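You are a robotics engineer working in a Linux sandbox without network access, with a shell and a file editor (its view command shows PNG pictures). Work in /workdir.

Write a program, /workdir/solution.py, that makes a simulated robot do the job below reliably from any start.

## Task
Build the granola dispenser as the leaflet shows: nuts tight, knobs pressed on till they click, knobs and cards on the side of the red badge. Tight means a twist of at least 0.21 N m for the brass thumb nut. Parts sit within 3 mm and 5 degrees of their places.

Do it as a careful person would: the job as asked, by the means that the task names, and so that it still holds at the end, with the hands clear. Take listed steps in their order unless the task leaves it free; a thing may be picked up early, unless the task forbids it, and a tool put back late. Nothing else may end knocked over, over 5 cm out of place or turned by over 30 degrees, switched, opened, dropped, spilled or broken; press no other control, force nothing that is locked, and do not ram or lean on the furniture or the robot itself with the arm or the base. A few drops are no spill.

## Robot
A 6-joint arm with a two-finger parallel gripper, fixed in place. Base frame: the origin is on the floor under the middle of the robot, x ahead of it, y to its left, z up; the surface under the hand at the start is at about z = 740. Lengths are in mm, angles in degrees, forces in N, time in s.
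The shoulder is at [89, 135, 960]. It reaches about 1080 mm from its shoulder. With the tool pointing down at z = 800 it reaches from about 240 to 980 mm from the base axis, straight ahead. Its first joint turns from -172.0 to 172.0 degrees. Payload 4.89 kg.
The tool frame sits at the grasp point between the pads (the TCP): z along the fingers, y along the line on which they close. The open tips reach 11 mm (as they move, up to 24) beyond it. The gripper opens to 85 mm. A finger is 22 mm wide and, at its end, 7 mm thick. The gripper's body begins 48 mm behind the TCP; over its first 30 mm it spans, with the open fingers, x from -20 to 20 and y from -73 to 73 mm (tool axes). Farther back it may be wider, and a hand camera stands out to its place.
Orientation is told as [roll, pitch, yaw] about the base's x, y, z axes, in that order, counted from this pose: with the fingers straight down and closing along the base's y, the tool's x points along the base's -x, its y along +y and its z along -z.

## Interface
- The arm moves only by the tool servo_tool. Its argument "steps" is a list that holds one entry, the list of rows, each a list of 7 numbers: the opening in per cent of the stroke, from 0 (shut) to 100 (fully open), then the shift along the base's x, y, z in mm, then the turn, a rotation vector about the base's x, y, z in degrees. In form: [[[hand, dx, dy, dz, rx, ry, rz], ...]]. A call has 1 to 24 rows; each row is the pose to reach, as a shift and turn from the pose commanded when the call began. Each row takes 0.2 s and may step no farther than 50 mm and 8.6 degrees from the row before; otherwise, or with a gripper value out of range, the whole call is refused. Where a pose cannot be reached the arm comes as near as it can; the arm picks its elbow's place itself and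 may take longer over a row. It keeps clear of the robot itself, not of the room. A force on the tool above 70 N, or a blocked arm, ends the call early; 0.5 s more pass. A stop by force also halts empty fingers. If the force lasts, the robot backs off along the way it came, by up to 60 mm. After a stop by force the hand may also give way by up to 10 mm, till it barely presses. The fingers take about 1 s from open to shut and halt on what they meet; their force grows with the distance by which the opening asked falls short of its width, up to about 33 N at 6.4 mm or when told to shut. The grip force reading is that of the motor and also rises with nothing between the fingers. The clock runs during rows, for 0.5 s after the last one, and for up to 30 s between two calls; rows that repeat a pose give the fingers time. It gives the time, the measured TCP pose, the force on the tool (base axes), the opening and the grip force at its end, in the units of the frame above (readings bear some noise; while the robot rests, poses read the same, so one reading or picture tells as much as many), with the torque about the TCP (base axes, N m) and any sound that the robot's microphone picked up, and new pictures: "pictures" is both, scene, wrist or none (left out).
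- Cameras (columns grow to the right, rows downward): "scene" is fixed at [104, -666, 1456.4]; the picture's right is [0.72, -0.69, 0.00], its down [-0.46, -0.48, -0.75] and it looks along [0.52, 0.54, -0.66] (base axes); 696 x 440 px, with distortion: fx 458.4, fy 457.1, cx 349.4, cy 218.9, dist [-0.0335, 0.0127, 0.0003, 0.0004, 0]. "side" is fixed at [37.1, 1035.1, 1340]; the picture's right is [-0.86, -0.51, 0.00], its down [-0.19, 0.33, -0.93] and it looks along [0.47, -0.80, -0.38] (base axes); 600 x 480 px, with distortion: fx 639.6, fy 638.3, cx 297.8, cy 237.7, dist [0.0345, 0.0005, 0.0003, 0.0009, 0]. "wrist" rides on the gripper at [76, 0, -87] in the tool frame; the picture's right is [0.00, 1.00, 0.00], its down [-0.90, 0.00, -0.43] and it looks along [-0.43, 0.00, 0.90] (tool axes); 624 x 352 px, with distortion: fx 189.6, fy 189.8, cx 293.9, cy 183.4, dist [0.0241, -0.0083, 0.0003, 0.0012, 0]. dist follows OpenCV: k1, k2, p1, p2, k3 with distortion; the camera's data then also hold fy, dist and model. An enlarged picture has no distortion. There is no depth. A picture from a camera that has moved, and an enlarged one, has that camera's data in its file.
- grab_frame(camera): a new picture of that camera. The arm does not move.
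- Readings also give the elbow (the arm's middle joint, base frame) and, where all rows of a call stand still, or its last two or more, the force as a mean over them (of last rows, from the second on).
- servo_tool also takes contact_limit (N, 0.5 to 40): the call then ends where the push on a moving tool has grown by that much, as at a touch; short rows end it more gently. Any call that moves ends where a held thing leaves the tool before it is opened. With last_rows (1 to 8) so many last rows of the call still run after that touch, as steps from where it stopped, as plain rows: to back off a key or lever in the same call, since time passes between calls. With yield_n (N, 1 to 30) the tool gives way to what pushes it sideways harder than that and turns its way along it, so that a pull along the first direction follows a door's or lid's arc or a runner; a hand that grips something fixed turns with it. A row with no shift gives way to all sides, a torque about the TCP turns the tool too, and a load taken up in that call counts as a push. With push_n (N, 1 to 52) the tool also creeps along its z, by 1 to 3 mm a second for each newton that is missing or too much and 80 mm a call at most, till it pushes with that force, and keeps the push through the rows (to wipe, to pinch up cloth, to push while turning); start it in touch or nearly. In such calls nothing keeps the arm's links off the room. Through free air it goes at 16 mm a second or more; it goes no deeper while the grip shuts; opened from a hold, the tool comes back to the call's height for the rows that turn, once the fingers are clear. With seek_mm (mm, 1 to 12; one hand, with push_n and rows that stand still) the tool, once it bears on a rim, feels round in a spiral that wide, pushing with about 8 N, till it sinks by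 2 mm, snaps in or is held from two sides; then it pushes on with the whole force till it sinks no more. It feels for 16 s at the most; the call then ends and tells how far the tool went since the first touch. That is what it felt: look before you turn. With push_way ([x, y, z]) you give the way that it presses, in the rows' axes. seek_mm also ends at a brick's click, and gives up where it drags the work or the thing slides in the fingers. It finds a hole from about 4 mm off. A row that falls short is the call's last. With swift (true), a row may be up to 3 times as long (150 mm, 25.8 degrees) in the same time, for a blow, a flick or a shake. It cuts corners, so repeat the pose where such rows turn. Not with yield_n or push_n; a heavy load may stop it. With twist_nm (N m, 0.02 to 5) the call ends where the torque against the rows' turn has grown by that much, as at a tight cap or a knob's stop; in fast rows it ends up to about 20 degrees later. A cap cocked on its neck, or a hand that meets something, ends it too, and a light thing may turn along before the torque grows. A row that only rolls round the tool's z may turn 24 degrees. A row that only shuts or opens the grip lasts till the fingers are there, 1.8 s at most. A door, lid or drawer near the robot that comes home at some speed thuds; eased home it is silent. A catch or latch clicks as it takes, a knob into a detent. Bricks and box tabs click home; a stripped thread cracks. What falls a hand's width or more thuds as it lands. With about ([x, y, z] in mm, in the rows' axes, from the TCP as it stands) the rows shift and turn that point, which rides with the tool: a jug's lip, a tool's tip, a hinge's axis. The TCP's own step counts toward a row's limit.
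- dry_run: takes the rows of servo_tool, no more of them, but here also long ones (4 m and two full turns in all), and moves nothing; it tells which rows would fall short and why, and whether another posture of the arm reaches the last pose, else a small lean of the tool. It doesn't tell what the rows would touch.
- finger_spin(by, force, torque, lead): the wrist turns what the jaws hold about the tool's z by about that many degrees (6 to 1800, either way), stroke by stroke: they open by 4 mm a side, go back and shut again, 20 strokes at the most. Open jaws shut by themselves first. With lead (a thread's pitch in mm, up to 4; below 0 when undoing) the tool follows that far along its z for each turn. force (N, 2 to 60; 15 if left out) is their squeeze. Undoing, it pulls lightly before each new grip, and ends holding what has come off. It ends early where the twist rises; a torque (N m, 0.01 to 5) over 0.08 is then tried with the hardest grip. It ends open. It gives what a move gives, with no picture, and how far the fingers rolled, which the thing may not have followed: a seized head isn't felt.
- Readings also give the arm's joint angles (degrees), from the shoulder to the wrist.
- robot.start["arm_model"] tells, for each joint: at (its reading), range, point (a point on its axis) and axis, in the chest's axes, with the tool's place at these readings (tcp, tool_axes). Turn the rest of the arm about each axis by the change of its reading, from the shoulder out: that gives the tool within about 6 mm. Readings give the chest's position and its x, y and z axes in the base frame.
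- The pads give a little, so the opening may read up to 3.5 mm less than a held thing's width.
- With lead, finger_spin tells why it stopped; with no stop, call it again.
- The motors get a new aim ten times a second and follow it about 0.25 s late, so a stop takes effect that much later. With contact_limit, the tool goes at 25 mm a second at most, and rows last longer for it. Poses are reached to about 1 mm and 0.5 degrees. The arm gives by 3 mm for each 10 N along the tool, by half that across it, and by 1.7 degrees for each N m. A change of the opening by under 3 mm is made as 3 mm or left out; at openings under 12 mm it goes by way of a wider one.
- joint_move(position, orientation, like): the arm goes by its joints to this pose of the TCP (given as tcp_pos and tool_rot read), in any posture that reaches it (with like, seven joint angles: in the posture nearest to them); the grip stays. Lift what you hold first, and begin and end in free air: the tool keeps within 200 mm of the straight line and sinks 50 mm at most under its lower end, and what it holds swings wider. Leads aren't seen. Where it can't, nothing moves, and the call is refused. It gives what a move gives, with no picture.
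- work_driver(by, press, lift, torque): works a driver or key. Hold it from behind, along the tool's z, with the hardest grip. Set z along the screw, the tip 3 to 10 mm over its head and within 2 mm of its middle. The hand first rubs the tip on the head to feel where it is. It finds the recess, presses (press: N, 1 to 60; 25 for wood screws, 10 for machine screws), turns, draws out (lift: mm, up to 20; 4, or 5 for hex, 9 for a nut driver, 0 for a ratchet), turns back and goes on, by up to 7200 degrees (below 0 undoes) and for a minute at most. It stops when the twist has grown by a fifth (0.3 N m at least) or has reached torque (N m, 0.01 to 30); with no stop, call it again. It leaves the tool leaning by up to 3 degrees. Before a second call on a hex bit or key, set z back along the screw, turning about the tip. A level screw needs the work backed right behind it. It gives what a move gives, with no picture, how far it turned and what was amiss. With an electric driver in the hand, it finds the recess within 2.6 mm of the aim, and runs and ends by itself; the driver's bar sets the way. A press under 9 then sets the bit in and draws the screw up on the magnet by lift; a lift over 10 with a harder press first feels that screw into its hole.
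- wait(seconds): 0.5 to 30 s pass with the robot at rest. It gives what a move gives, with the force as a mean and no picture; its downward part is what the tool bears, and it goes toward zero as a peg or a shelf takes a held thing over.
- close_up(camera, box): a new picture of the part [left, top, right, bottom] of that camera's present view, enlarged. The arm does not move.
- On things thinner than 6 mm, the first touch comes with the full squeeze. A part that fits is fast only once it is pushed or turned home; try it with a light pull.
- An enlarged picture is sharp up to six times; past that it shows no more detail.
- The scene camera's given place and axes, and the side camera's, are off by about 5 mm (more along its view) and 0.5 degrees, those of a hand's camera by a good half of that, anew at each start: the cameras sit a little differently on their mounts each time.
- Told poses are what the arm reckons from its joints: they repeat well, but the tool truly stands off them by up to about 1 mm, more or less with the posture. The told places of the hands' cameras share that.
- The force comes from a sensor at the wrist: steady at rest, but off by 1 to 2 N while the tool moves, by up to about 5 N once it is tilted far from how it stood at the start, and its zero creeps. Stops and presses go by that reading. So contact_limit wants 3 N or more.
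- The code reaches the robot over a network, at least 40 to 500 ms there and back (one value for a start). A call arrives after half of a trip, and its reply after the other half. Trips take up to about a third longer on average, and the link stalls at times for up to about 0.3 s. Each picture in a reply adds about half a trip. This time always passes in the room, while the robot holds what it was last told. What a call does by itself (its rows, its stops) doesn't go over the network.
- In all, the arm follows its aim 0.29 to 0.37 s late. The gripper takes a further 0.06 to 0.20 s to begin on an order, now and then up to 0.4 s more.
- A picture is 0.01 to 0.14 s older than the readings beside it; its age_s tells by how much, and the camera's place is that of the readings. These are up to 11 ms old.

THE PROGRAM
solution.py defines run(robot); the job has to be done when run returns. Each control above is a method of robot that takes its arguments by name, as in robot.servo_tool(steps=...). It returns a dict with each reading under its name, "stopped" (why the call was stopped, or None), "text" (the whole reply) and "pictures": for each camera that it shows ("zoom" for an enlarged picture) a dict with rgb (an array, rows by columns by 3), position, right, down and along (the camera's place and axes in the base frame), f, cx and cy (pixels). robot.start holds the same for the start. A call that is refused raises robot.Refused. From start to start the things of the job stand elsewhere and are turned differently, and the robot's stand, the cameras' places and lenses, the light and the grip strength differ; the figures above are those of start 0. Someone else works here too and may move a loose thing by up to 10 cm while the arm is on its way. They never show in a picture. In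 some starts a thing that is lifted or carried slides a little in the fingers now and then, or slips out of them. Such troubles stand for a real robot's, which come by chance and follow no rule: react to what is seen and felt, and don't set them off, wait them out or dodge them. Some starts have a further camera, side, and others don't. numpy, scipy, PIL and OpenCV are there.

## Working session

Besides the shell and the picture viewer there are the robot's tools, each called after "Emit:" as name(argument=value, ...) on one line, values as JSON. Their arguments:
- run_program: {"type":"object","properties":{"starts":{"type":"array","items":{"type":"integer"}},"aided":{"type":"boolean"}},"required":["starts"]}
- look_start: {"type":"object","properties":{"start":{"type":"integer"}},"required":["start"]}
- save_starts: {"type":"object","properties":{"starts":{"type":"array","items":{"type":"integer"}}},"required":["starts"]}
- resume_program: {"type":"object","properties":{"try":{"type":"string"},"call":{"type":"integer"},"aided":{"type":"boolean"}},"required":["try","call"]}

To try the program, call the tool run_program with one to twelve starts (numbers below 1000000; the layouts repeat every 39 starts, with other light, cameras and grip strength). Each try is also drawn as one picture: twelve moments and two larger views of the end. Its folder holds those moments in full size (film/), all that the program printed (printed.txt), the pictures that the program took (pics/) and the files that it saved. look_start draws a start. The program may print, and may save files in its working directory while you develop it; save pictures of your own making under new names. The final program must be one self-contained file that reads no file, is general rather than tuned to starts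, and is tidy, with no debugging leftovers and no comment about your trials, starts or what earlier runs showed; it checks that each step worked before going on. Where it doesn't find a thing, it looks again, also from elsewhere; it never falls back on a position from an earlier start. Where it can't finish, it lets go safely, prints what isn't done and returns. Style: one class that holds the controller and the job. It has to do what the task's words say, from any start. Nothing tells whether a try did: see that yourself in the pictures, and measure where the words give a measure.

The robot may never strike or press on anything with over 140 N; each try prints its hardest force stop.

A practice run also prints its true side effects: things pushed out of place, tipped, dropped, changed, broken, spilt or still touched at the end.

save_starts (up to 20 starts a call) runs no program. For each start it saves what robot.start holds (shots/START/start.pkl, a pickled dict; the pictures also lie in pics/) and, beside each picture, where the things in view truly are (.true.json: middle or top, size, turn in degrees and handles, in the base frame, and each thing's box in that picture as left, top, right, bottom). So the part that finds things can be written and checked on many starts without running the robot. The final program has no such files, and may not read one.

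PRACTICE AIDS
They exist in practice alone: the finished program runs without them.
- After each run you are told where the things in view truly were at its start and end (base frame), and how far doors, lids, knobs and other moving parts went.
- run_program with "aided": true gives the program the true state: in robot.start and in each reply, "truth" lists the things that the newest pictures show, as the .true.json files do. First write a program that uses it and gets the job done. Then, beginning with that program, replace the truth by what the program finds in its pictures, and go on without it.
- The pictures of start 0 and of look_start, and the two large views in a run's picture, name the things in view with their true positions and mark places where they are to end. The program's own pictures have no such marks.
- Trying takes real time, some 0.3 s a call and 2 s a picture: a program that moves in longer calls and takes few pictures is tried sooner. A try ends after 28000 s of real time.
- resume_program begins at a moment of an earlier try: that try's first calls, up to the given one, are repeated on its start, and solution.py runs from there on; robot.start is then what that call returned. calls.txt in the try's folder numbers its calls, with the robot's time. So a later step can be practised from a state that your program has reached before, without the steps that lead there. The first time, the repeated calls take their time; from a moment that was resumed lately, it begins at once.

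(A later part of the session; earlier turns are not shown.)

View /tmp/a.png

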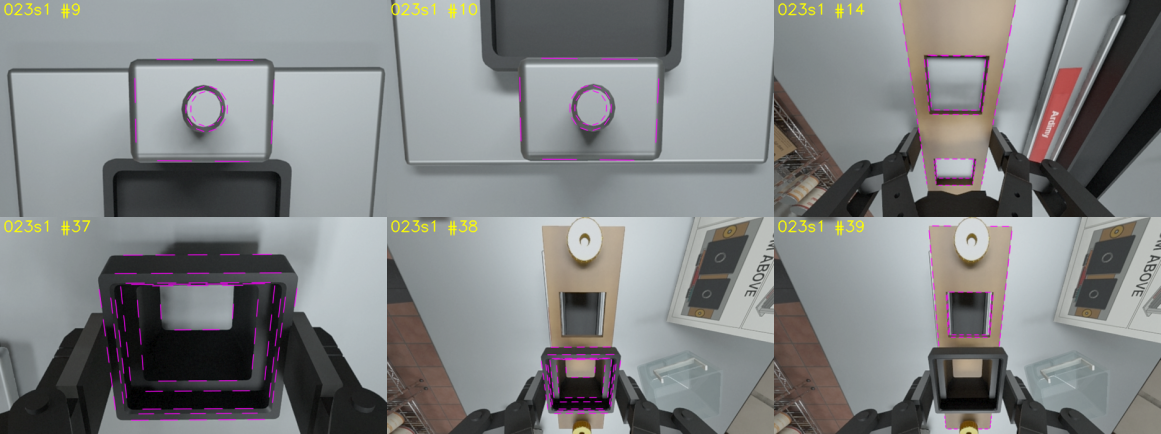

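```bash
cd /workdir/dev; wc -l *.py; cat mk.sh; cat geo.py parts.py
```

```text
    32 an.py
   136 body.py
     8 build.py
    19 calib0.py
    35 col.py
   218 ctl.py
    41 dbg.py
    34 dims.py
    15 draw.py
    21 feas.py
   244 find.py
    26 ft.py
    20 ft2.py
    11 ft3.py
    15 ft4.py
   310 geo.py
    15 hf.py
   387 job.py
    28 leaf.py
    23 leaf2.py
    57 models.py
    12 mont.py
   169 parts.py
    33 plan.py
    23 rect.py
     7 sh2.py
     5 showsave.py
     2 sub.py
     7 sv.py
    83 t1.py
    25 t2.py
     6 t3.py
    12 t4.py
    17 t5.py
    14 tri.py
     9 truth.py
  2119 total
cd /workdir/dev; python3 build.py geo.py parts.py body.py find.py ctl.py job.py dbg.py
import functools
import itertools
from types import SimpleNamespace as Record

import cv2
import numpy as np
from scipy.spatial.transform import Rotation

X, Y, Z = np.eye(3)


# ---------------------------------------------------------------- poses (4 x 4, mm and degrees)

def pose(x=0.0, y=0.0, z=0.0, yaw=0.0):
    T = turn(Z * yaw)
    T[:3, 3] = x, y, z
    return T


def turn(rotvec, about=(0.0, 0.0, 0.0)):
    T = np.eye(4)
    T[:3, :3] = Rotation.from_rotvec(np.radians(rotvec)).as_matrix()
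    T[:3, 3] = about - T[:3, :3] @ about
    return T


def shift(vector):
    T = np.eye(4)
    T[:3, 3] = vector
    return T


def inverse(T):
    out = np.eye(4)
    out[:3, :3] = T[:3, :3].T
    out[:3, 3] = -T[:3, :3].T @ T[:3, 3]
    return out


def apply(T, points):
    return np.asarray(points, float) @ T[:3, :3].T + T[:3, 3]


def rotvec_of(T):
    return np.degrees(Rotation.from_matrix(T[:3, :3]).as_rotvec())


def yaw_of(T):
    return np.degrees(np.arctan2(T[1, 0], T[0, 0]))


def wrap(angle, period=360.0):
    return (angle + period / 2) % period - period / 2


def unit(v):
    return v / np.maximum(np.linalg.norm(v, axis=-1, keepdims=True), 1e-9)


def twisted(T, twist):
    """T moved by a small shift (mm) and turn (degrees) along its own axes."""
    return T @ shift(twist[:3]) @ turn(twist[3:])


# ---------------------------------------------------------------- shapes: edges, faces and rods

def shape(edges=(), faces=(), rods=()):
    """Edges show in pictures, faces hide them, and rods (end, end, radius) show by their outline."""
    return Record(edges=np.reshape(edges, (-1, 2, 3)).astype(float),
                  faces=np.reshape(faces, (-1, 4, 3)).astype(float), rods=list(rods))


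def join(*shapes):
    return shape(np.concatenate([s.edges for s in shapes]), np.concatenate([s.faces for s in shapes]),
                 [rod for s in shapes for rod in s.rods])


def placed(s, T):
    return shape(apply(T, s.edges), apply(T, s.faces), [(apply(T, a), apply(T, b), r) for a, b, r in s.rods])


def both(s):
    """A shape and its mirror image in x."""
    return join(s, placed(s, np.diag([-1.0, 1, 1, 1])))


def lofted(rings, marked, trim=0.0):
    rings = np.array(rings, float)
    after = np.roll(rings, -1, axis=1)
    inward = unit(after - rings) * trim
    edges = np.stack([rings + inward, after - inward], 2)[list(marked)]
    return shape(edges, np.stack([rings[:-1], after[:-1], after[1:], rings[1:]], 2))


def square(profile, marked=(), longer=0.0, trim=3.0):
    """A profile of (half width, height) swept round a rectangle; the marked corners give edges."""
    return lofted([[(sx * (r + longer), sy * r, z) for sx, sy in ((1, 1), (-1, 1), (-1, -1), (1, -1))]
                   for r, z in profile], marked, trim)


def lathe(profile, marked=(), outlined=(), sides=20):
    """A profile of (radius, height) swept round z; outlined names its straight stretches."""
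    a = np.arange(sides) * 2 * np.pi / sides
    grow = 1 + (np.pi / sides) ** 2 / 3
    s = lofted([np.stack([r * grow * np.cos(a), r * grow * np.sin(a), z + 0 * a], 1) for r, z in profile], marked)
    s.faces[..., :2] *= 0.98
    s.rods = [(Z * profile[i][1], Z * profile[i + 1][1], profile[i][0]) for i in outlined]
    return s


def block(xs, ys, zs, marked=(), trim=1.0):
    """A box; marked may hold 0 for the edges of its foot and 1 for those of its top."""
    rings = [[(xs[0], ys[0], z), (xs[1], ys[0], z), (xs[1], ys[1], z), (xs[0], ys[1], z)] for z in zs]
    return join(lofted(rings, marked, trim), shape(faces=rings))


def lines(*edges):
    return shape(edges)


def hidden(points, eye, faces):
    """Which points have a face between them and the eye."""
    if not len(faces) or not len(points):
        return np.zeros(len(points), bool)
    rays = eye - points
    length = np.linalg.norm(rays, axis=1, keepdims=True)
    rays = rays / length
    normal = unit(np.cross(faces[:, 2] - faces[:, 0], faces[:, 3] - faces[:, 1]))
    slope = rays @ normal.T
    depth = ((faces[:, 0] * normal).sum(1) - points @ normal.T) / np.where(abs(slope) < 1e-6, 1e-6, slope)
    hit = (depth > 0.5) & (depth < length) & (abs(slope) > 1e-3)
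    for i in range(4):
        inward = np.cross(normal, faces[:, (i + 1) % 4] - faces[:, i])
        hit &= points @ inward.T + depth * (rays @ inward.T) >= (faces[:, i] * inward).sum(1) - 1e-6
    return hit.any(1)


def visible_pieces(s, eye, blockers=None, length=10.0):
    """The shape's edges and outlines, cut into short pieces, that the eye (in its frame) can see."""
    edges = list(s.edges)
    for a, b, r in s.rods:
        axis = unit(b - a)
        toward = eye - a - axis * ((eye - a) @ axis)
        near = r / max(np.linalg.norm(toward), 1.01 * r)
        for side in (-1, 1):
            out = r * (unit(toward) * near + side * np.cross(axis, unit(toward)) * np.sqrt(1 - near ** 2))
            edges.append(np.array([a + out + axis * 0.7, b + out - axis * 0.7]))
    pieces = []
    for a, b in edges:
        cuts = np.linspace(a, b, max(1, round(np.linalg.norm(b - a) / length)) + 1)
        pieces.append(np.stack([cuts[:-1], cuts[1:]], 1))
    pieces = np.concatenate(pieces)
    faces = s.faces if blockers is None else np.concatenate([s.faces, blockers])
    probes = pieces[:, :1] + (pieces[:, 1:] - pieces[:, :1]) * np.array([0.15, 0.85])[:, None]
    return pieces[~hidden(probes.reshape(-1, 3), eye, faces).reshape(-1, 2).any(1)]


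# ---------------------------------------------------------------- pictures

def view_of(picture, correction=np.eye(4)):
    """A picture with its camera's pose and a tone-evened copy for finding edges."""
    told = np.eye(4)
    u, _, vt = np.linalg.svd(np.stack([picture['right'], picture['down'], picture['along']], 1))
    told[:3, :3], told[:3, 3] = u @ vt, picture['position']
    tone = cv2.GaussianBlur(16 * np.sqrt(picture['rgb'].astype(np.float32) + 6), (0, 0), 0.7)
    return Record(rgb=picture['rgb'], tone=tone, told=told, T=told @ correction, size=picture['rgb'].shape[1::-1],
                  f=np.array([picture['f'], picture.get('fy', picture['f'])]),
                  c=np.array([picture['cx'], picture['cy']]), dist=picture.get('dist'), blockers=np.zeros((0, 4, 3)))


def project(view, points):
    """Pixels of points; those behind the camera or far off its axis get pixels outside the picture."""
    local = apply(inverse(view.T), points)
    xy = local[..., :2] / np.maximum(local[..., 2:], 1e-3)
    if view.dist is not None:
        k1, k2, p1, p2 = view.dist[:4]
        x, y = xy[..., 0], xy[..., 1]
        r2 = np.minimum(x * x + y * y, 4.5)
        k = 1 + k1 * r2 + k2 * r2 * r2
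        xy = np.stack([x * k + 2 * p1 * np.clip(x * y, -3, 3) + p2 * (r2 + 2 * np.minimum(x * x, 4.5)),
                       y * k + 2 * p2 * np.clip(x * y, -3, 3) + p1 * (r2 + 2 * np.minimum(y * y, 4.5))], -1)
    return np.clip(xy * view.f + view.c, -1e4, 1e4)


def inside(view, pixels, border=2):
    return ((pixels >= border) & (pixels <= np.array(view.size) - 1 - border)).all(-1)


def sample(image, pixels):
    grid = np.asarray(pixels, np.float32).reshape(len(pixels), -1, 2)
    found = cv2.remap(image, grid, None, cv2.INTER_LINEAR, borderMode=cv2.BORDER_REPLICATE)
    return found.reshape(pixels.shape[:-1] + image.shape[2:])


# ---------------------------------------------------------------- fitting a shape to pictures

def edge_evidence(s, T, view, reach, length=10.0):
    """For each visible piece of edge: where the picture shows edges across it, within reach (mm)."""
    back = inverse(T)
    pieces = apply(T, visible_pieces(s, apply(back, view.T[:3, 3]), apply(back, view.blockers), length))
    ends = project(view, pieces)
    span = np.linalg.norm(ends[:, 1] - ends[:, 0], axis=1)
    keep = inside(view, ends).all(1) & (span > 1.5)
    pieces, ends, span = pieces[keep], ends[keep], span[keep]
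    if not len(pieces):
        return None
    middle = pieces.mean(1)
    across = unit(ends[:, 1] - ends[:, 0]) @ np.array([[0, 1], [-1, 0]])
    here = project(view, middle)
    gain = np.stack([((project(view, middle + 0.1 * e) - here) * across).sum(1) / 0.1 for e in (X, Y, Z)], 1)
    scale = np.linalg.norm(gain, axis=1)
    half = int(np.ceil(reach * np.median(scale) / 0.5)) + 4
    steps = np.arange(-half, half + 1) * 0.5
    count = int(np.clip(np.median(span) / 1.5, 4, 14))
    along = ends[:, :1] + (ends[:, 1:] - ends[:, :1]) * ((np.arange(count) + 0.5) / count)[:, None]
    profile = sample(view.tone, along[:, :, None] + across[:, None, None] * steps[:, None]).mean(1)
    change = profile[:, 2:] - profile[:, :-2]
    grey = change.mean(2, keepdims=True)
    slope = np.sqrt(grey[..., 0] ** 2 + 3 * ((change - grey) ** 2).mean(2))
    before, at, after = slope[:, :-2], slope[:, 1:-1], slope[:, 2:]
    peak = np.where((at >= before) & (at > after), at, 0)
    place = steps[2:-2] + 0.25 * (before - after) / np.minimum(before - 2 * at + after, -1e-6)
    best = np.argsort(-peak, axis=1)[:, :int(4 + reach)]
    peak, place = np.take_along_axis(peak, best, 1), np.take_along_axis(place, best, 1)
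    floor = 0.8 + 3 * np.percentile(slope, 25)
    strength = peak ** 2 / (peak ** 2 + floor ** 2 + 0.04 * peak[:, :1] ** 2)
    return Record(points=middle, normal=gain / scale[:, None], offset=np.where(peak > 0, place, 0) / scale[:, None],
                  strength=strength, weight=np.minimum(np.linalg.norm(pieces[:, 1] - pieces[:, 0], axis=1) / 8, 1) ** 0.5,
                  pixel=1 / scale)


def twist_rates(evidence, T):
    """How far each piece moves across itself for each mm and degree of a twist of the frame T."""
    normal = evidence.normal @ T[:3, :3]
    return np.hstack([normal, np.radians(np.cross(apply(inverse(T), evidence.points), normal))])


def stacked(found):
    width = max(e.offset.shape[1] for e in found)
    wide = {key: np.vstack([np.pad(getattr(e, key), ((0, 0), (0, width - e.offset.shape[1]))) for e in found])
            for key in ('offset', 'strength')}
    return Record(**wide, **{key: np.concatenate([getattr(e, key) for e in found])
                             for key in ('points', 'normal', 'weight', 'pixel')})


def agreement(evidence, moved, blur):
    """How well each piece, moved across itself so far, lies on an edge, and that edge's offset."""
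    width = np.hypot(blur, 0.6 * evidence.pixel)[:, None]
    match = evidence.strength * np.exp(-0.5 * ((evidence.offset - moved[..., None]) / width) ** 2)
    best = match.argmax(-1)
    return match.max(-1), evidence.offset[np.arange(len(width)), best]


def settle(evidence, rates, start, spread, blurs):
    """Weighted least squares on the nearest edges; spread is the expected size of each unknown."""
    x = np.array(start, float)
    for blur in blurs:
        for _ in range(4):
            match, offset = agreement(evidence, rates @ x, blur)
            w = match * evidence.weight / (0.3 ** 2 + evidence.pixel ** 2)
            x = np.linalg.solve((rates.T * w) @ rates + np.diag(1 / np.square(spread)), (rates.T * w) @ offset)
    return x, np.average(agreement(evidence, rates @ x, 0.35)[0], weights=evidence.weight)


FLAT = (0, 1, 5)


def fit(s, T, views, reach=3.0, free=FLAT, swing=3.0):
    """The pose near T (within about reach mm and swing degrees, in the free ways) that suits the views best.

    Returns the pose and the share of the visible edges that the pictures bear out."""
    free, score = list(free), 0.0
    radius = np.linalg.norm(s.edges[..., :2], axis=-1).max()
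    while True:
        limits = np.array([reach] * 3 + [swing] * 3)[free]
        scope = reach + (np.radians(swing) * radius * 0.7 if max(free) > 2 else 0)
        found = [e for e in (edge_evidence(s, T, v, 1.2 * scope + 0.5) for v in views) if e]
        if sum(len(e.points) for e in found) < 4:
            return T, 0.0
        evidence = stacked(found)
        rates = twist_rates(evidence, T)[:, free]
        last = reach <= 1.0
        count = {1: 81, 2: 13, 3: 7}.get(len(free), 5)
        blur = max(0.4, scope / max(5, count - 2))
        if last or len(free) > 4:
            x, score = settle(evidence, rates, 0 * limits, limits * 3, (blur * 1.5, blur, 0.3 if last else blur / 2))
        else:
            grid = np.array(list(itertools.product(np.linspace(-1, 1, count), repeat=len(free)))) * limits
            totals = agreement(evidence, grid @ rates.T, blur)[0] @ evidence.weight
            x, score = max((settle(evidence, rates, grid[i], limits * 3, (blur, blur / 2, 0.3))
                            for i in np.argsort(-totals)[:6]), key=lambda result: result[1])
        twist = np.zeros(6)
        twist[free] = x
        T = twisted(T, twist)
        if last:
            return T, score
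        reach, swing = (1.0, min(swing, np.degrees(1 / radius))) if reach <= 4 else (reach / 3, swing / 2.5)


def calibration(s, T, views):
    """Fits the shape's pose and the camera's place on the hand together; returns both and the share of edges borne out."""
    correction = np.eye(4)
    for reach, blurs in ((9, (4, 3, 2)), (6, (3, 2, 1)), (3, (1, 0.6, 0.4)), (1.5, (0.5, 0.3)), (1.5, (0.4, 0.3))):
        for view in views:
            view.T = view.told @ correction
        found = [(e, view) for view in views for e in [edge_evidence(s, T, view, reach)] if e]
        rates = np.vstack([np.hstack([twist_rates(e, T), -twist_rates(e, view.T)]) for e, view in found])
        x, score = settle(stacked([e for e, _ in found]), rates, np.zeros(12), (10, 10, 10, 1, 1, 5, 5, 5, 5, 1, 1, 1), blurs)
        T, correction = twisted(T, x[:6]), twisted(correction, x[6:])
    return T, correction, score
from geo import *


# ---------------------------------------------------------------- the kit
# A part's frame has its origin in the middle of its foot, z up and -y toward the badge's side.

PLATE_TOP, POST_TOP, STUD_TOP, STUD_X, BAY_X = 10.0, 98.0, 118.0, 115.0, 52.2
AXLE_HEIGHT, SPINDLE_END, KNOB_DEPTH = 19.2, 54.2, 11.2
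SLOTS = pose(0, -22, 5), pose(0, 22, 5)


def stud_shape():
    return join(block((-9.7, 9.7), (-14.2, 14.2), (PLATE_TOP, 97.6), (1,), 2),
                lathe([(3.8, POST_TOP), (3.8, 109), (3.8, 117), (2.9, STUD_TOP), (0, STUD_TOP)], (2, 3), (1,), 10))


def stand_shape():
    post = placed(join(stud_shape(), lines(*[[(x, y, 14), (x, y, 95)] for x in (-9.7, 9.7) for y in (-14.4, 14.4)])), pose(STUD_X))
    rails = [block((-81, 81), (y * 31.4, y * 34.6), (PLATE_TOP, 12), (1,), 2) for y in (-1, 1)]
    badge = block((-50, 50), (-57.6, -40.6), (PLATE_TOP, 10.2), (1,))
    return join(block((-129, 129), (-59.4, 59.4), (0, 9.6), (1,), 4), both(post), badge, *rails)


def bridge_shape():
    window = placed(square([(24, 0), (24, 10)], (0, 1), trim=1), pose(BAY_X))
    hole = placed(lathe([(4.8, 0), (4.8, 10)], (1,), sides=10), pose(STUD_X))
    top = [[(a, b, 9.9), (c, b, 9.9), (c, d, 9.9), (a, d, 9.9)]
           for a, b, c, d in ((0, -24, 28, 24), (76.4, -24, 128, 24), (0, 24, 128, 36), (0, -36, 128, -24))]
    return join(square([(36, 0), (36, 10)], (1,), 92, 1), both(join(window, hole, shape(faces=top))))


def housing_shape():
    out, inn, top, slot = 28.7, 25.0, 61.0, 4.45
    walls, edges = [block((inn, out), (-out, out), (7.1, top))], [[(r, 1 - r, top), (r, r - 1, top)] for r in (out, inn)]
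    for y in (-1, 1):
        walls += [block((9, out), (y * inn, y * out), (7.1, top)), block((slot, out), (y * inn, y * out), (7.1, 53.6))]
        edges.append([(out, y * out, 11), (out, y * out, top - 1)])
        for r in (out, inn):
            edges += [[(9.5, y * r, top), (r - 1, y * r, top)], [(slot, y * r, 29.6), (slot, y * r, 52.6)],
                      [(9, y * r, top), (slot, y * r, 53.6)], [(0, y * r, 28.6), (4, y * r, 28.6)]]
    foot = square([(21, 0), (24.1, 0), (24.1, 7.1), (out, 7.1), (out, 28.6), (inn, 28.6), (inn, 10.5), (21, 10.5), (21, 0)],
                  (0, 1, 3, 7))
    return join(both(join(*walls, lines(*edges))), foot)


def wheel_shape(whole=True):
    """The wheel, or only its collar and spindle, which look the same however it is turned on its axle."""
    blade = join(block((3, 20.9), (-1.1, 1.1), (-22.2, 22.2)),
                 lines(*[[(20.9, y, -21), (20.9, y, 21)] for y in (-1.1, 1.1)],
                       *[[(8, y, z), (20, y, z)] for y in (-1.1, 1.1) for z in (-22.2, 22.2)]))
    rest = [lathe([(0, -33), (4, -33), (4, -22.2), (4, 22.2), (4, 31)], (1,), (1, 3), 12)]
    rest += [placed(blade, pose(yaw=60 * i)) for i in range(6)]
    spindle = lathe([(4, 31), (8, 31), (8, 43), (4, 43), (4, SPINDLE_END - 0.8), (3.2, SPINDLE_END), (0, SPINDLE_END)],
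                    (1, 2, 5), (1, 3), 12)
    return placed(join(spindle, *rest * whole), pose(z=AXLE_HEIGHT) @ turn(X * 90))


def pocket_shape():
    cheek = join(block((28.2, 30.7), (-53.6, -46), (73, 98), (1,), 0.3),
                 lines([(30.7, -53.6, 74), (30.7, -53.6, 97)], [(28.2, -53.6, 77), (28.2, -53.6, 97)],
                       [(0, -53.6, 73), (30, -53.6, 73)], [(0, -53.6, 76), (27, -53.6, 76)]))
    return join(both(cheek), block((-30.7, 30.7), (-53.6, -46), (73, 76)))


def hopper_shape():
    glass = square([(16.7, 0), (19.7, 0), (19.7, 13.4), (46, 38.3), (46, 104.1), (42.9, 104.1), (42.9, 38.3)], range(7), trim=5)
    return join(shape(glass.edges), pocket_shape())


def card_shape():
    return join(block((-26.2, 26.2), (-1.4, 1.4), (0, 52), (0, 1)),
                both(lines(*[[(26.2, y, 2), (26.2, y, 50)] for y in (-1.4, 1.4)])))


def holder_shape(slots=SLOTS):
    return join(block((-33.8, 33.8), (-35.6, 35.6), (0, 22), (0, 1)), *[placed(card_shape(), slot) for slot in slots])


def grip(width, low, opening, yaws, x=0.0, y=0.0, cost=0.0):
    """A way to hold a part: its width there, the height of the finger tips and the hand's turns over (x, y)."""
    return [Record(width=width, low=low, opening=opening, T=pose(x, y, 0, yaw), cost=cost) for yaw in yaws]


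def wall_grips(width, low, opening, out, sides):
    """Ways to pinch the walls on these sides, which stand so far out from the middle."""
    return [way for side in sides for way in grip(width, low, opening, (side, side + 180), *apply(pose(yaw=side), Y * out)[:2])]


def kind(form, boxes, period=360, grips=(), depth=0.0):
    """boxes (half x, half y, foot, top, middle x, middle y) enclose the part; it looks the same after
    a turn by period (0: after any); depth is how far it slides into its seat."""
    return Record(shape=form, boxes=[tuple(b) + (0, 0)[len(b) - 4:] for b in boxes], period=period, grips=grips, depth=depth)


FOUR, TWO, ROUND = (0, 90, 180, 270), (0, 180), range(0, 360, 15)
KINDS = {
    'stand': kind(stand_shape(), [(130, 60, 0, 13)] + [(10, 15, 0, STUD_TOP, x, 0) for x in (-STUD_X, STUD_X)]),
    'stud': kind(stud_shape(), [(4, 4, POST_TOP, STUD_TOP)], 0),
    'leaflet': kind(None, [(213, 115 - y / 2, 0, min(270, 36 + 1.73 * y), 0, 112 + y / 2) for y in range(0, 150, 15)]),
    'catcher': kind(square([(28.9, 2.8), (28.9, 16.9), (25.9, 16.9), (25.9, 4.5), (0, 4.5)], range(3), 73.5, 5),
                    [(102.5, 29, 0, 17)], 180,
                    [g for x in (-15, 0, 15) for g in grip(58, 6.5, 74, TWO, x, cost=abs(x) / 5)], 107),
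    'bridge': kind(bridge_shape(), [(128, 36, 0, 10)], 180, grip(72, 1.8, 85, TWO), 20),
    'nut': kind(lathe([(6, 0), (6, 5.7), (13.85, 5.7), (13.85, 17.3), (4.2, 17.3), (4.2, 0)], (2, 3, 4, 5), (2,), 16),
                [(13, 13, 0, 17.5)], 0, grip(28, 6, 42, ROUND), 2.4),
    'chute': kind(square([(16.8, 0), (23.7, 11.5), (23.7, 22.4), (29, 22.4), (29, 36.3), (25.9, 36.3), (24.9, 35.1),
                          (24.9, 26.4), (19.9, 26.4), (19.9, 11.5), (15.2, 0)], (0, 1, 3, 4, 5, 6, 7, 8, 10)),
                  [(29, 29, 0, 36.3)], 90, grip(58, 24.5, 72, FOUR), 22.4),
    'housing': kind(housing_shape(), [(28.7, 28.7, 0, 61)], 180, grip(57.4, 42, 72, TWO) + grip(57.4, 38, 72, (90, 270)), 7.1),
    'wheel': kind(wheel_shape(), [(21, 22.5, 0, 38.4), (8, 44, 11, 27.5, 0, -11)], 360,
                  grip(16, 10, 30, (90, 270), y=-45.5), 50),
    'knob': kind(lathe([(17, 0), (17, 18.2), (15, 20.3), (0, 20.3)], (0, 1, 2), (0,), 16),
                 [(16, 16, 0, 20.3)], 0, grip(34.5, 2, 48, ROUND), KNOB_DEPTH),
    'seal': kind(square([(24.2, 0), (24.2, 6.3), (29, 6.3), (29, 15.2), (21.8, 15.2), (20.6, 13.9), (20.6, 0)], (2, 3, 5, 6)),
                 [(29, 29, 0, 15.2)], 90, grip(58, 7.5, 72, FOUR), 6.3),
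    'hopper': kind(hopper_shape(), [(46, 46, 25, 104), (24, 24, 0, 25), (31, 4, 73, 98, 0, -50)], 360,
                   wall_grips(3, 80, 26, 44.5, (0, 90, 270)), 13.4),
    'card': kind(card_shape(), [(26.5, 1.5, 0, 52)], 360, grip(3, 34, 20, TWO), 29),
    'holder': kind(holder_shape(), [(34, 36, 0, 22)]),
    'lid': kind(join(square([(42.6, 0), (42.6, 7.1), (45.4, 7.1), (45.4, 10.3), (0, 10.3)], (2, 3), trim=5),
                     lathe([(11.9, 10.3), (11.9, 27.3), (10, 29.5), (0, 29.5)], (0, 1, 2), (0,), 16)),
                [(45.5, 45.5, 0, 10.4), (11, 11, 10, 29.5)], 90, grip(23.8, 12.5, 40, ROUND), 7.1),
}


def thing_of(name, T, **more):
    """A thing in the room; home tells whether it has been built in."""
    known = dict(shape=KINDS[name].shape, boxes=KINDS[name].boxes) if name in KINDS else {}
    return Record(kind=name, T=T, home=None, **known | more)


def spots(x, y, z):
    return [(a * x, b * y, z) for a in (-1, 1) for b in (-1, 1)]


# Colours are bounds on brightness, red over green and green over blue, as logarithms against the table's.
DARK, PALE = ((-9, -0.2, -0.2), (-0.45, 0.2, 0.2)), ((-0.4, -0.13, -0.13), (9, 0.13, 0.13))
RED, ORANGE = ((-9, 0.3, -0.2), (0.1, 9, 0.25)), ((-9, 0.2, 0.2), (0.2, 9, 9))
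BRASS, WOOD = ((-9, -0.1, 0.2), (9, 0.45, 9)), ((-0.9, 0.08, 0.1), (0.1, 0.45, 0.5))
GREEN, TEAL = ((-9, -9, 0.2), (0.2, -0.15, 9)), ((-9, -9, -0.25), (0, -0.15, 0.2))

# How many of each kind there are, and the colours that it shows at which of its points.
KIT = {
    'stand': (1, [(RED, [(x, -49, 10.2) for x in (-42, -34, 34, 42)])]),
    'catcher': (1, [(DARK, spots(50, 10, 4.5))]),
    'bridge': (1, [(WOOD, spots(90, 20, 10))]),
    'nut': (2, [(BRASS, spots(6.4, 6.4, 17.3))]),
    'chute': (2, [(DARK, spots(22.4, 10, 26.4) + spots(10, 22.4, 26.4))]),
    'housing': (2, [(PALE, spots(26.8, 15, 61) + spots(17, 26.8, 61))]),
    'wheel': (2, [(ORANGE, spots(9, 12, 22))]),
    'knob': (2, [(DARK, spots(7, 7, 20.3))]),
    'seal': (2, [(GREEN, spots(25.4, 12, 15.2) + spots(12, 25.4, 15.2))]),
    'hopper': (2, [(PALE, spots(30, 30, 30))]),
    'holder': (1, [(colour, apply(slot, spots(20, 0.7, 52) + spots(22, 0, 48))) for colour, slot in zip((ORANGE, TEAL), SLOTS)]),
    'lid': (2, [(DARK, spots(28, 28, 10.3))]),
}

# The leaflet's steps: the part, its side as seen from the badge (-1 left, 1 right), what it goes on, and where on that.
STEPS = [('catcher', 0, 'stand', pose(z=11)), ('bridge', 0, 'stand', pose(z=POST_TOP))] + [
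    (name, side, on, pose(side * x) @ place) for name, on, x, place in (
        ('nut', 'stud', 0, pose(z=STUD_TOP - 2.4)),
        ('chute', 'bridge', BAY_X, pose(z=-12.4)),
        ('housing', 'chute', 0, pose(z=28.9)),
        ('wheel', 'housing', 0, pose(z=32.6 - AXLE_HEIGHT)),
        ('knob', 'wheel', 0, pose(0, KNOB_DEPTH - SPINDLE_END, AXLE_HEIGHT) @ turn(X * 90)),
        ('seal', 'housing', 0, pose(z=54.7)),
        ('hopper', 'seal', 0, pose(z=1.8)),
        ('card', 'hopper', 0, pose(0, -48.3, 76)),
        ('lid', 'hopper', 0, pose(z=97))) for side in (-1, 1)]
```

```bash
cd /workdir/dev; cat body.py ctl.py
```

```text
from parts import *


# ---------------------------------------------------------------- the arm and the hand
# The hand's frame sits at the TCP with z against the fingers, y along their closing and the camera toward -x.

def tip_reach(width):
    """How far the finger tips reach beyond the TCP at this opening."""
    return min(np.sqrt(57 ** 2 - (width / 2 - 5.6) ** 2) - 32.5, 24.2)


def hand_balls(width):
    """Balls (x, y, z, radius with margin) round the hand; the first 24 are the pads."""
    tip, half = -tip_reach(width), width / 2
    knuckle = 54 + width * 0.11
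    pads = [(x, s * (half + y), tip + z, 0.5) for s in (-1, 1) for x in (-11, 0, 11) for y, z in ((0, 0), (7, 0), (12, 8), (0, 14))]
    rest = [(x, s * y, z, r) for s in (-1, 1) for x in (-5, 5) for y, z, r in (
        (half + 7, tip + 18, 8), (half + 7, tip + 30, 9), (half + 17, tip + 46, 13), (half / 2 + 5, tip + 58, 15),
        ((half + 17 + knuckle) / 2, (tip + 108) / 2, 15), (knuckle, 66, 16), (knuckle - 6, 84, 16))]
    rest += [(0, y, 68, 24) for y in (-14, 14)] + [(0, 0, z, 43) for z in (112, 145)]
    rest += [(-80, 0, 98, 25), (-55, 0, 114, 14), (43, 0, 90, 23), (43, 0, 110, 23)]
    return np.array(pads + rest, float)


def hand_faces(width):
    """Faces of the fingers, which hide things from the hand's camera."""
    tip, half = -tip_reach(width), width / 2
    blocks = [block(xs, (s * ys[0], s * ys[1]), zs) for s in (-1, 1) for xs, ys, zs in (
        ((-12, 12), (half - 1, half + 8), (tip - 1, tip + 8)), ((-12, 12), (half - 1, half + 15), (tip + 6, 60)),
        ((-12, 12), (half + 10, half + 38), (tip + 42, 80)), ((-20, 20), (max(half - 13, 0), half + 12), (42, 80)))]
    return join(*blocks, block((-20, 20), (-73, 73), (53, 80))).faces


def arm_of(model, chest):
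    """The arm's lengths and limits from the robot's own model of it."""
    point, axis = np.array(model['point']), np.array(model['axis'])
    side = axis[1]
    flat = point - np.outer((point - point[0]) @ side, side)
    return Record(root=point[0] + chest, upper=np.linalg.norm(flat[3] - flat[1]), fore=np.linalg.norm(flat[4] - flat[3]),
                  aside=(point[6] - point[0]) @ side, fore_aside=(point[4] - point[0]) @ side,
                  wrist=(point[5] - point[6]) @ axis[5], hand=(model['tcp'] - point[5]) @ axis[6],
                  limits=np.array(model['range'])[[0, 1, 3, 4, 5, 6]])


def posture(arm, hand):
    """Joint angles and balls round the links for this pose of the hand (elbow up), or None if out of reach."""
    up = hand[:3, 2]
    centre = hand[:3, 3] + arm.hand * up - arm.root
    far = np.hypot(*centre[:2])
    if far < arm.aside + 120:
        return None
    heading = np.arctan2(centre[1], centre[0]) - np.arcsin(arm.aside / far)
    out, side = np.array([np.cos(heading), np.sin(heading), 0]), np.array([-np.sin(heading), np.cos(heading), 0])
    link = unit(np.cross(side, up))
    wrist = centre - arm.wrist * link - arm.aside * side
    cosine = (wrist @ wrist - arm.upper ** 2 - arm.fore ** 2) / (2 * arm.upper * arm.fore)
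    if abs(cosine) > 0.975:
        return None
    bend = np.arccos(cosine)
    lean = np.arctan2(wrist @ out, wrist[2]) - np.arctan2(arm.fore * np.sin(bend), arm.upper + arm.fore * cosine)
    joints = np.degrees([heading, lean, bend, lean + bend + np.arctan2(link[2], link @ out), np.arccos(-side @ up),
                         -np.arctan2(-hand[:3, 1] @ link, hand[:3, 0] @ link)])
    if (joints < arm.limits[:, 0] + 5).any() or (joints > arm.limits[:, 1] - 5).any() or abs(joints[4] - 90) > 62:
        return None
    elbow = arm.upper * (np.sin(lean) * out + np.cos(lean) * Z)
    fore = arm.fore_aside * side
    links = ((arm.aside * side + elbow / 3, arm.aside * side + elbow, 70), (elbow + fore, wrist + fore, 54),
             (wrist + fore - 15 * side, wrist + arm.aside * side, 54), (centre - (arm.wrist + 15) * link, centre, 54),
             (centre + 15 * up, centre - 80 * up, 50))
    balls = [np.c_[np.linspace(a, b, 2 + int(np.linalg.norm(b - a) / 40)) + arm.root, np.full(2 + int(np.linalg.norm(b - a) / 40), r)]
             for a, b, r in links]
    return Record(joints=joints, balls=np.vstack(balls))


def moved_balls(T, balls):
    return np.c_[apply(T, balls[:, :3]), balls[:, 3]]


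def part_balls(name):
    """Points over the faces of the boxes round a part."""
    points = []
    for hx, hy, foot, top, x, y in KINDS[name].boxes:
        axes = [np.linspace(a, b, 2 + int((b - a) / 22)) for a, b in ((x - hx, x + hx), (y - hy, y + hy), (foot, top))]
        points += itertools.product(*axes)
    return np.c_[points, np.zeros(len(points))]


def boxes_of(things):
    """The boxes round these things, as inverse poses and half sizes."""
    found = [(inverse(thing.T @ pose(x, y, (foot + top) / 2)), (hx, hy, (top - foot) / 2))
             for thing in things for hx, hy, foot, top, x, y in thing.boxes]
    return np.array([T for T, _ in found]), np.array([half for _, half in found])


def gaps(balls, boxes):
    """Each ball's distance from the nearest box."""
    frames, halves = boxes
    beyond = abs(balls[:, :3] @ frames[:, :3, :3].transpose(0, 2, 1) + frames[:, None, :3, 3]) - halves[:, None]
    return (np.linalg.norm(np.maximum(beyond, 0), axis=2) + np.minimum(beyond.max(2), 0)).min(0) - balls[:, 3]


def lean_and_yaw(T):
    """The orientation as a turn about the vertical followed by a lean."""
    axis = np.cross(Z, T[:3, 2])
    lean = unit(axis) * np.degrees(np.arctan2(np.linalg.norm(axis), T[2, 2]))
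    return lean, yaw_of(turn(-lean) @ T)


def coordinates(T):
    """A pose as six numbers that can be blended: place, lean about x and y, yaw."""
    lean, yaw = lean_and_yaw(T)
    return np.r_[T[:3, 3], lean[:2], yaw]


def pose_at(c):
    return shift(c[:3]) @ turn(np.r_[c[3:5], 0]) @ pose(yaw=c[5])


def eased(a, b, step):
    """Coordinates from a to b, gathering speed and losing it again, at most about step mm apart."""
    size = max(np.linalg.norm(b[:3] - a[:3]) / step, (np.linalg.norm(b[3:5] - a[3:5]) + abs(b[5] - a[5])) / 7)
    count = max(1, int(np.ceil(size + min(2, 1.5 * size))))
    speed = np.minimum(np.minimum(np.arange(count), np.arange(count)[::-1]) + 1, 3)
    return [a + (b - a) * share for share in np.cumsum(speed) / speed.sum()]


def hand_on(way, lean):
    """The hand's pose in a part's frame when it holds it this way, leaning about its closing line."""
    a = np.radians(lean)
    aside = -np.sign(lean) * 11 * np.cos(a) * min(1, abs(lean) / 35)
    return way.T @ pose(aside, 0, way.low + 11 * abs(np.sin(a))) @ turn(Y * lean) @ pose(z=tip_reach(way.width))


def hover_of(way):
    """How far above its hold the hand waits and looks."""
    return max(60, 125 - way.low)
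from find import *


TABLE = 740.0                   # the table's height until it has been measured
SKY = 110.0                     # all that is loose is lower than this
SURE = 0.52                     # the share of its edges that a thing has to show
FAINT = 0.38                    # the same for a clear hopper with the machine behind it
PROBES = [pose(yaw=a)[:3, 0] * r for r, count in ((0, 1), (1.2, 6)) for a in np.arange(count) * 360 / count]
LEANS = (0, 15, -15, 25, -25, 35, -35, 45, -45, 55, -55)


class Trouble(Exception):
    """A step did not work out."""


class DispenserBuilder:
    """Drives the arm and builds the granola dispenser."""

    def __init__(self, robot):
        self.robot = robot
        self.arm = arm_of(robot.start['arm_model'], np.array(robot.start['chest position']))
        self.note(robot.start)
        self.aim = self.hand.copy()
        self.opening = self.width
        self.lens = view_of(robot.start['pictures']['wrist'])
        self.mount = inverse(self.hand) @ self.lens.told
        self.correction = np.eye(4)
        self.table = TABLE
        self.things = [thing_of('stranger', pose(800, 0, TABLE), boxes=[(600, 1200, 0, 290, 0, 0)])]
        self.held = self.top = None
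        self.built = {}

    # ------------------------------------------------------------ moving

    def note(self, reply):
        self.hand = shift(reply['tcp_pos'])
        self.hand[:3, :3] = Rotation.from_euler('xyz', reply['tool_rot'], degrees=True).as_matrix()
        self.width, self.force = reply['width'], np.array(reply['ft_force'])
        self.reply = reply
        return reply

    def servo(self, poses, **options):
        """Sends the hand through these poses; returns why it stopped early, or None."""
        while poses:
            rows = []
            for T in poses[:24]:
                rotvec = rotvec_of(T @ inverse(self.aim))
                if np.linalg.norm(rotvec) > 165:
                    break
                rows.append([self.opening / 0.85, *(T[:3, 3] - self.aim[:3, 3]), *rotvec])
            rows = np.round(rows, 3)
            rows[:, 0] = np.clip(rows[:, 0], 0, 100)
            reply = self.note(self.robot.servo_tool(steps=[rows.tolist()], pictures='none', **options))
            if reply['stopped']:
                log('   stop', 'touch' if 'as was asked' in reply['stopped'] else reply['stopped'], self.force, *heard(reply))  # dev
                self.aim = self.hand.copy()
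                return reply['stopped']
            if heard(reply): log('   heard', heard(reply))  # dev
            self.aim, poses = poses[len(rows) - 1], poses[len(rows):]
        return None

    def ends(self, goal):
        a, b = coordinates(self.aim), coordinates(goal)
        b[5] = a[5] + wrap(b[5] - a[5])
        return a, b

    def glide(self, poses):
        """A move through free air; the aim learns from where the hand comes to rest."""
        stopped = self.servo(poses + poses[-1:])
        if stopped:
            raise Trouble('the arm was stopped: ' + stopped)
        a, b = self.ends(self.hand)
        self.aim = pose_at(a + (b - a) * (1 if abs(b - a).max() > 2.5 else 0.25))

    def line(self, goal, step=30.0):
        self.glide([pose_at(c) for c in eased(*self.ends(goal), step)])

    def feel(self, goal, limit=4.0):
        """Creeps toward goal; tells whether something was touched on the way."""
        a, b = self.ends(goal)
        count = int(np.clip(max(np.linalg.norm(b[:3] - a[:3]), np.linalg.norm(b[3:] - a[3:])) / 2, 1, 24))
        stopped = self.servo([pose_at(c) for c in np.linspace(a, b, count + 1)[1:]], contact_limit=limit)
        if stopped and "row's line" in stopped:
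            way = b[:3] - a[:3]
            self.aim = pose_at(a + (b - a) * ((self.hand[:3, 3] - a[:3]) @ way) / max(way @ way, 1))
        return bool(stopped)

    def set_opening(self, width):
        self.opening = width
        self.servo([self.aim])

    # ------------------------------------------------------------ finding clear ways

    def obstacles(self, *but):
        return boxes_of([t for t in self.things if t is not self.held and not any(t is other for other in but)])

    def room(self, hand, width, boxes, load=None, floor=0.0):
        """Least gap of the pads and of all else to the boxes and the table; None if out of reach."""
        arm = posture(self.arm, hand)
        if arm is None:
            return None
        balls = np.vstack([moved_balls(hand, hand_balls(width)), arm.balls] + ([] if load is None else [moved_balls(hand, load)]))
        gap = np.minimum(gaps(balls, boxes), balls[:, 2] - balls[:, 3] - self.table - floor)
        return gap[:24].min(), gap[24:].min()

    def route(self, start, goal, width, load=None):
        """Corners of a clear way from start to goal: up, across above all that is loose, and down."""
        boxes = self.obstacles()
        a, b = coordinates(start), coordinates(goal)
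        ends = [self.room(T, width, boxes, load) for T in (start, goal)]
        if ends[1] is None:
            return None
        need = [min(end) - 1 if end else -np.inf for end in ends]
        arms = [posture(self.arm, T) for T in (start, goal)]
        expected = wrap(b[5] - a[5]) if arms[0] is None else (arms[1].joints - arms[0].joints) @ (1, 0, 0, 0, 0, -1)
        b[5] = a[5] + expected + wrap(b[5] - a[5] - expected)

        def clear(p, q, least, floor=0.0):
            count = 2 + int(np.linalg.norm(q[:3] - p[:3]) / 15 + (np.linalg.norm(q[3:5] - p[3:5]) + abs(q[5] - p[5])) / 8)
            rooms = (self.room(pose_at(c), width, boxes, load, floor) for c in np.linspace(q, p, count)[:-1])
            return all(room is not None and min(room) >= least for room in rooms)

        def raised(c, height):
            top = c.copy()
            top[2] = max(height, c[2])
            for _ in range(25):
                if posture(self.arm, pose_at(top)):
                    break
                top[:2] -= 10 * unit(top[:2] - self.arm.root[:2])
            return top

        for least in (20, 8):
            for height in np.arange(min(a[2], b[2]), self.table + 560, 20):
                over_a, over_b = raised(a, height), raised(b, height)
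                middle = raised((over_a + over_b) / 2, height)
                for way in ([over_a, over_b], [over_a, middle, over_b]):
                    if all(clear(p, q, least, SKY - 10) and clear(p, p, least, SKY - 10) for p, q in zip(way, way[1:])) \
                            and clear(a, over_a, min(need[0], 4)) and clear(over_b, b, min(need[1], 4)):
                        return [a] + way + [b]
        return None

    def travel(self, goal, opening=None):
        """Takes the hand, and what it holds, to goal by a clear way."""
        width = self.width if opening is None else max(opening, self.width)
        load = self.held and moved_balls(inverse(self.held.grasp), part_balls(self.held.kind))
        corners = self.route(self.aim, goal, width, load)
        if corners is None:
            raise Trouble('no clear way for the arm')
        legs = [[pose_at(c) for c in eased(p, q, 30 if self.held else 42)] for p, q in zip(corners, corners[1:]) if abs(q - p).max() > 1e-6]
        if opening is not None and opening != self.opening:
            if self.aim[2, 3] < self.table + 280 and len(legs) > 1:
                self.glide(legs.pop(0))
            self.opening = opening
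        self.glide(sum(legs, []) or [goal])

    # ------------------------------------------------------------ looking

    def look(self, points=None):
        """A picture from the hand's camera, enlarged to these points or to the part that the fingers leave free."""
        size = np.array(self.lens.size)
        if points is None:
            middle, half = np.array([self.lens.c[0], size[1] / 4 + 10]), size / 4
        else:
            self.lens.T = self.hand @ self.mount @ self.correction
            pixels = np.clip(project(self.lens, points), 0, size)
            half = size / 2 * np.clip(((np.ptp(pixels, axis=0) + 16) / size).max(), 1 / 6, 1)
            middle = np.clip((pixels.min(0) + pixels.max(0)) / 2, half, size - half)
        box = [int(v) for v in np.r_[middle - half, middle + half]]
        view = view_of(self.robot.close_up(camera='wrist', box=box)['pictures']['zoom'], self.correction)
        view.hand, view.fingers = view.told @ inverse(self.mount), hand_faces(self.width)
        view.blockers = apply(view.hand, view.fingers)
        if self.held:
            self.held.T = view.hand @ inverse(self.held.grasp)
        return view

    def look_at(self, *things):
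        if self.held:
            self.held.T = self.hand @ inverse(self.held.grasp)
        return self.look(np.vstack([apply(t.T, part_balls(t.kind)[:, :3]) for t in things]))

    def screen(self, view, thing):
        """Tells the view what may hide this thing."""
        near = [t for t in self.things if t is not thing and t.kind in KIT | {'card': 0} and np.linalg.norm((t.T - thing.T)[:2, 3]) < 170
                and (t.kind, thing.kind) != ('stand', 'stud')]
        view.blockers = np.concatenate([apply(view.hand, view.fingers)] + [apply(t.T, t.shape.faces) for t in near])
        return view

    def measure(self, thing, views, reach=3.0, free=None):
        """Corrects the place of a standing thing from these views; tells whether they show it there."""
        free = free or (FLAT if KINDS[thing.kind].period and not (thing.kind == 'wheel' and thing.home) else (0, 1))
        T, score = fit(thing.shape, thing.T, [self.screen(view, thing) for view in views], reach, free)
        log('   measure', thing.kind, 'moved', fmt(inverse(thing.T) @ T), round(score, 2), keep=(thing.shape, views[-1], T))  # dev
        seen = score >= (FAINT if thing.kind == 'hopper' and thing.home else SURE)
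        if seen:
            thing.T = T
        return seen

    def vantage(self, point, height, yaw=0.0, tilt=0.0):
        """A pose from which the camera sees the point from that height, as nearly from above as the arm allows."""
        inward = np.cross(unit((point - self.arm.root) * (1, 1, 0)), Z)
        boxes = self.obstacles()
        for rise, slant in itertools.product((0, 60, 130), range(0, 50, 4)):
            hand = (shift(point) @ turn(inward * slant) @ pose(yaw=yaw) @ turn(Y * tilt)
                    @ pose(z=(height + rise) / np.cos(np.radians(slant))) @ turn(Y * 5) @ shift(-self.mount[:3, 3]))
            room = self.room(hand, self.width, boxes, floor=SKY - 10)
            if room and min(room) > 20 and posture(self.arm, hand).joints[2] > 25:
                return hand
        return None

    def scan(self, sights, thing=None):
        """Pictures from all of these vantages (point, height, yaw, tilt) that the arm can get to."""
        views = []
        for sight in sights:
            hand = self.vantage(*sight)
            if hand is not None and self.route(self.aim, hand, self.width) is not None:
                self.travel(hand, 0)
                views.append(self.look_at(thing) if thing else self.look())
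        return views
```

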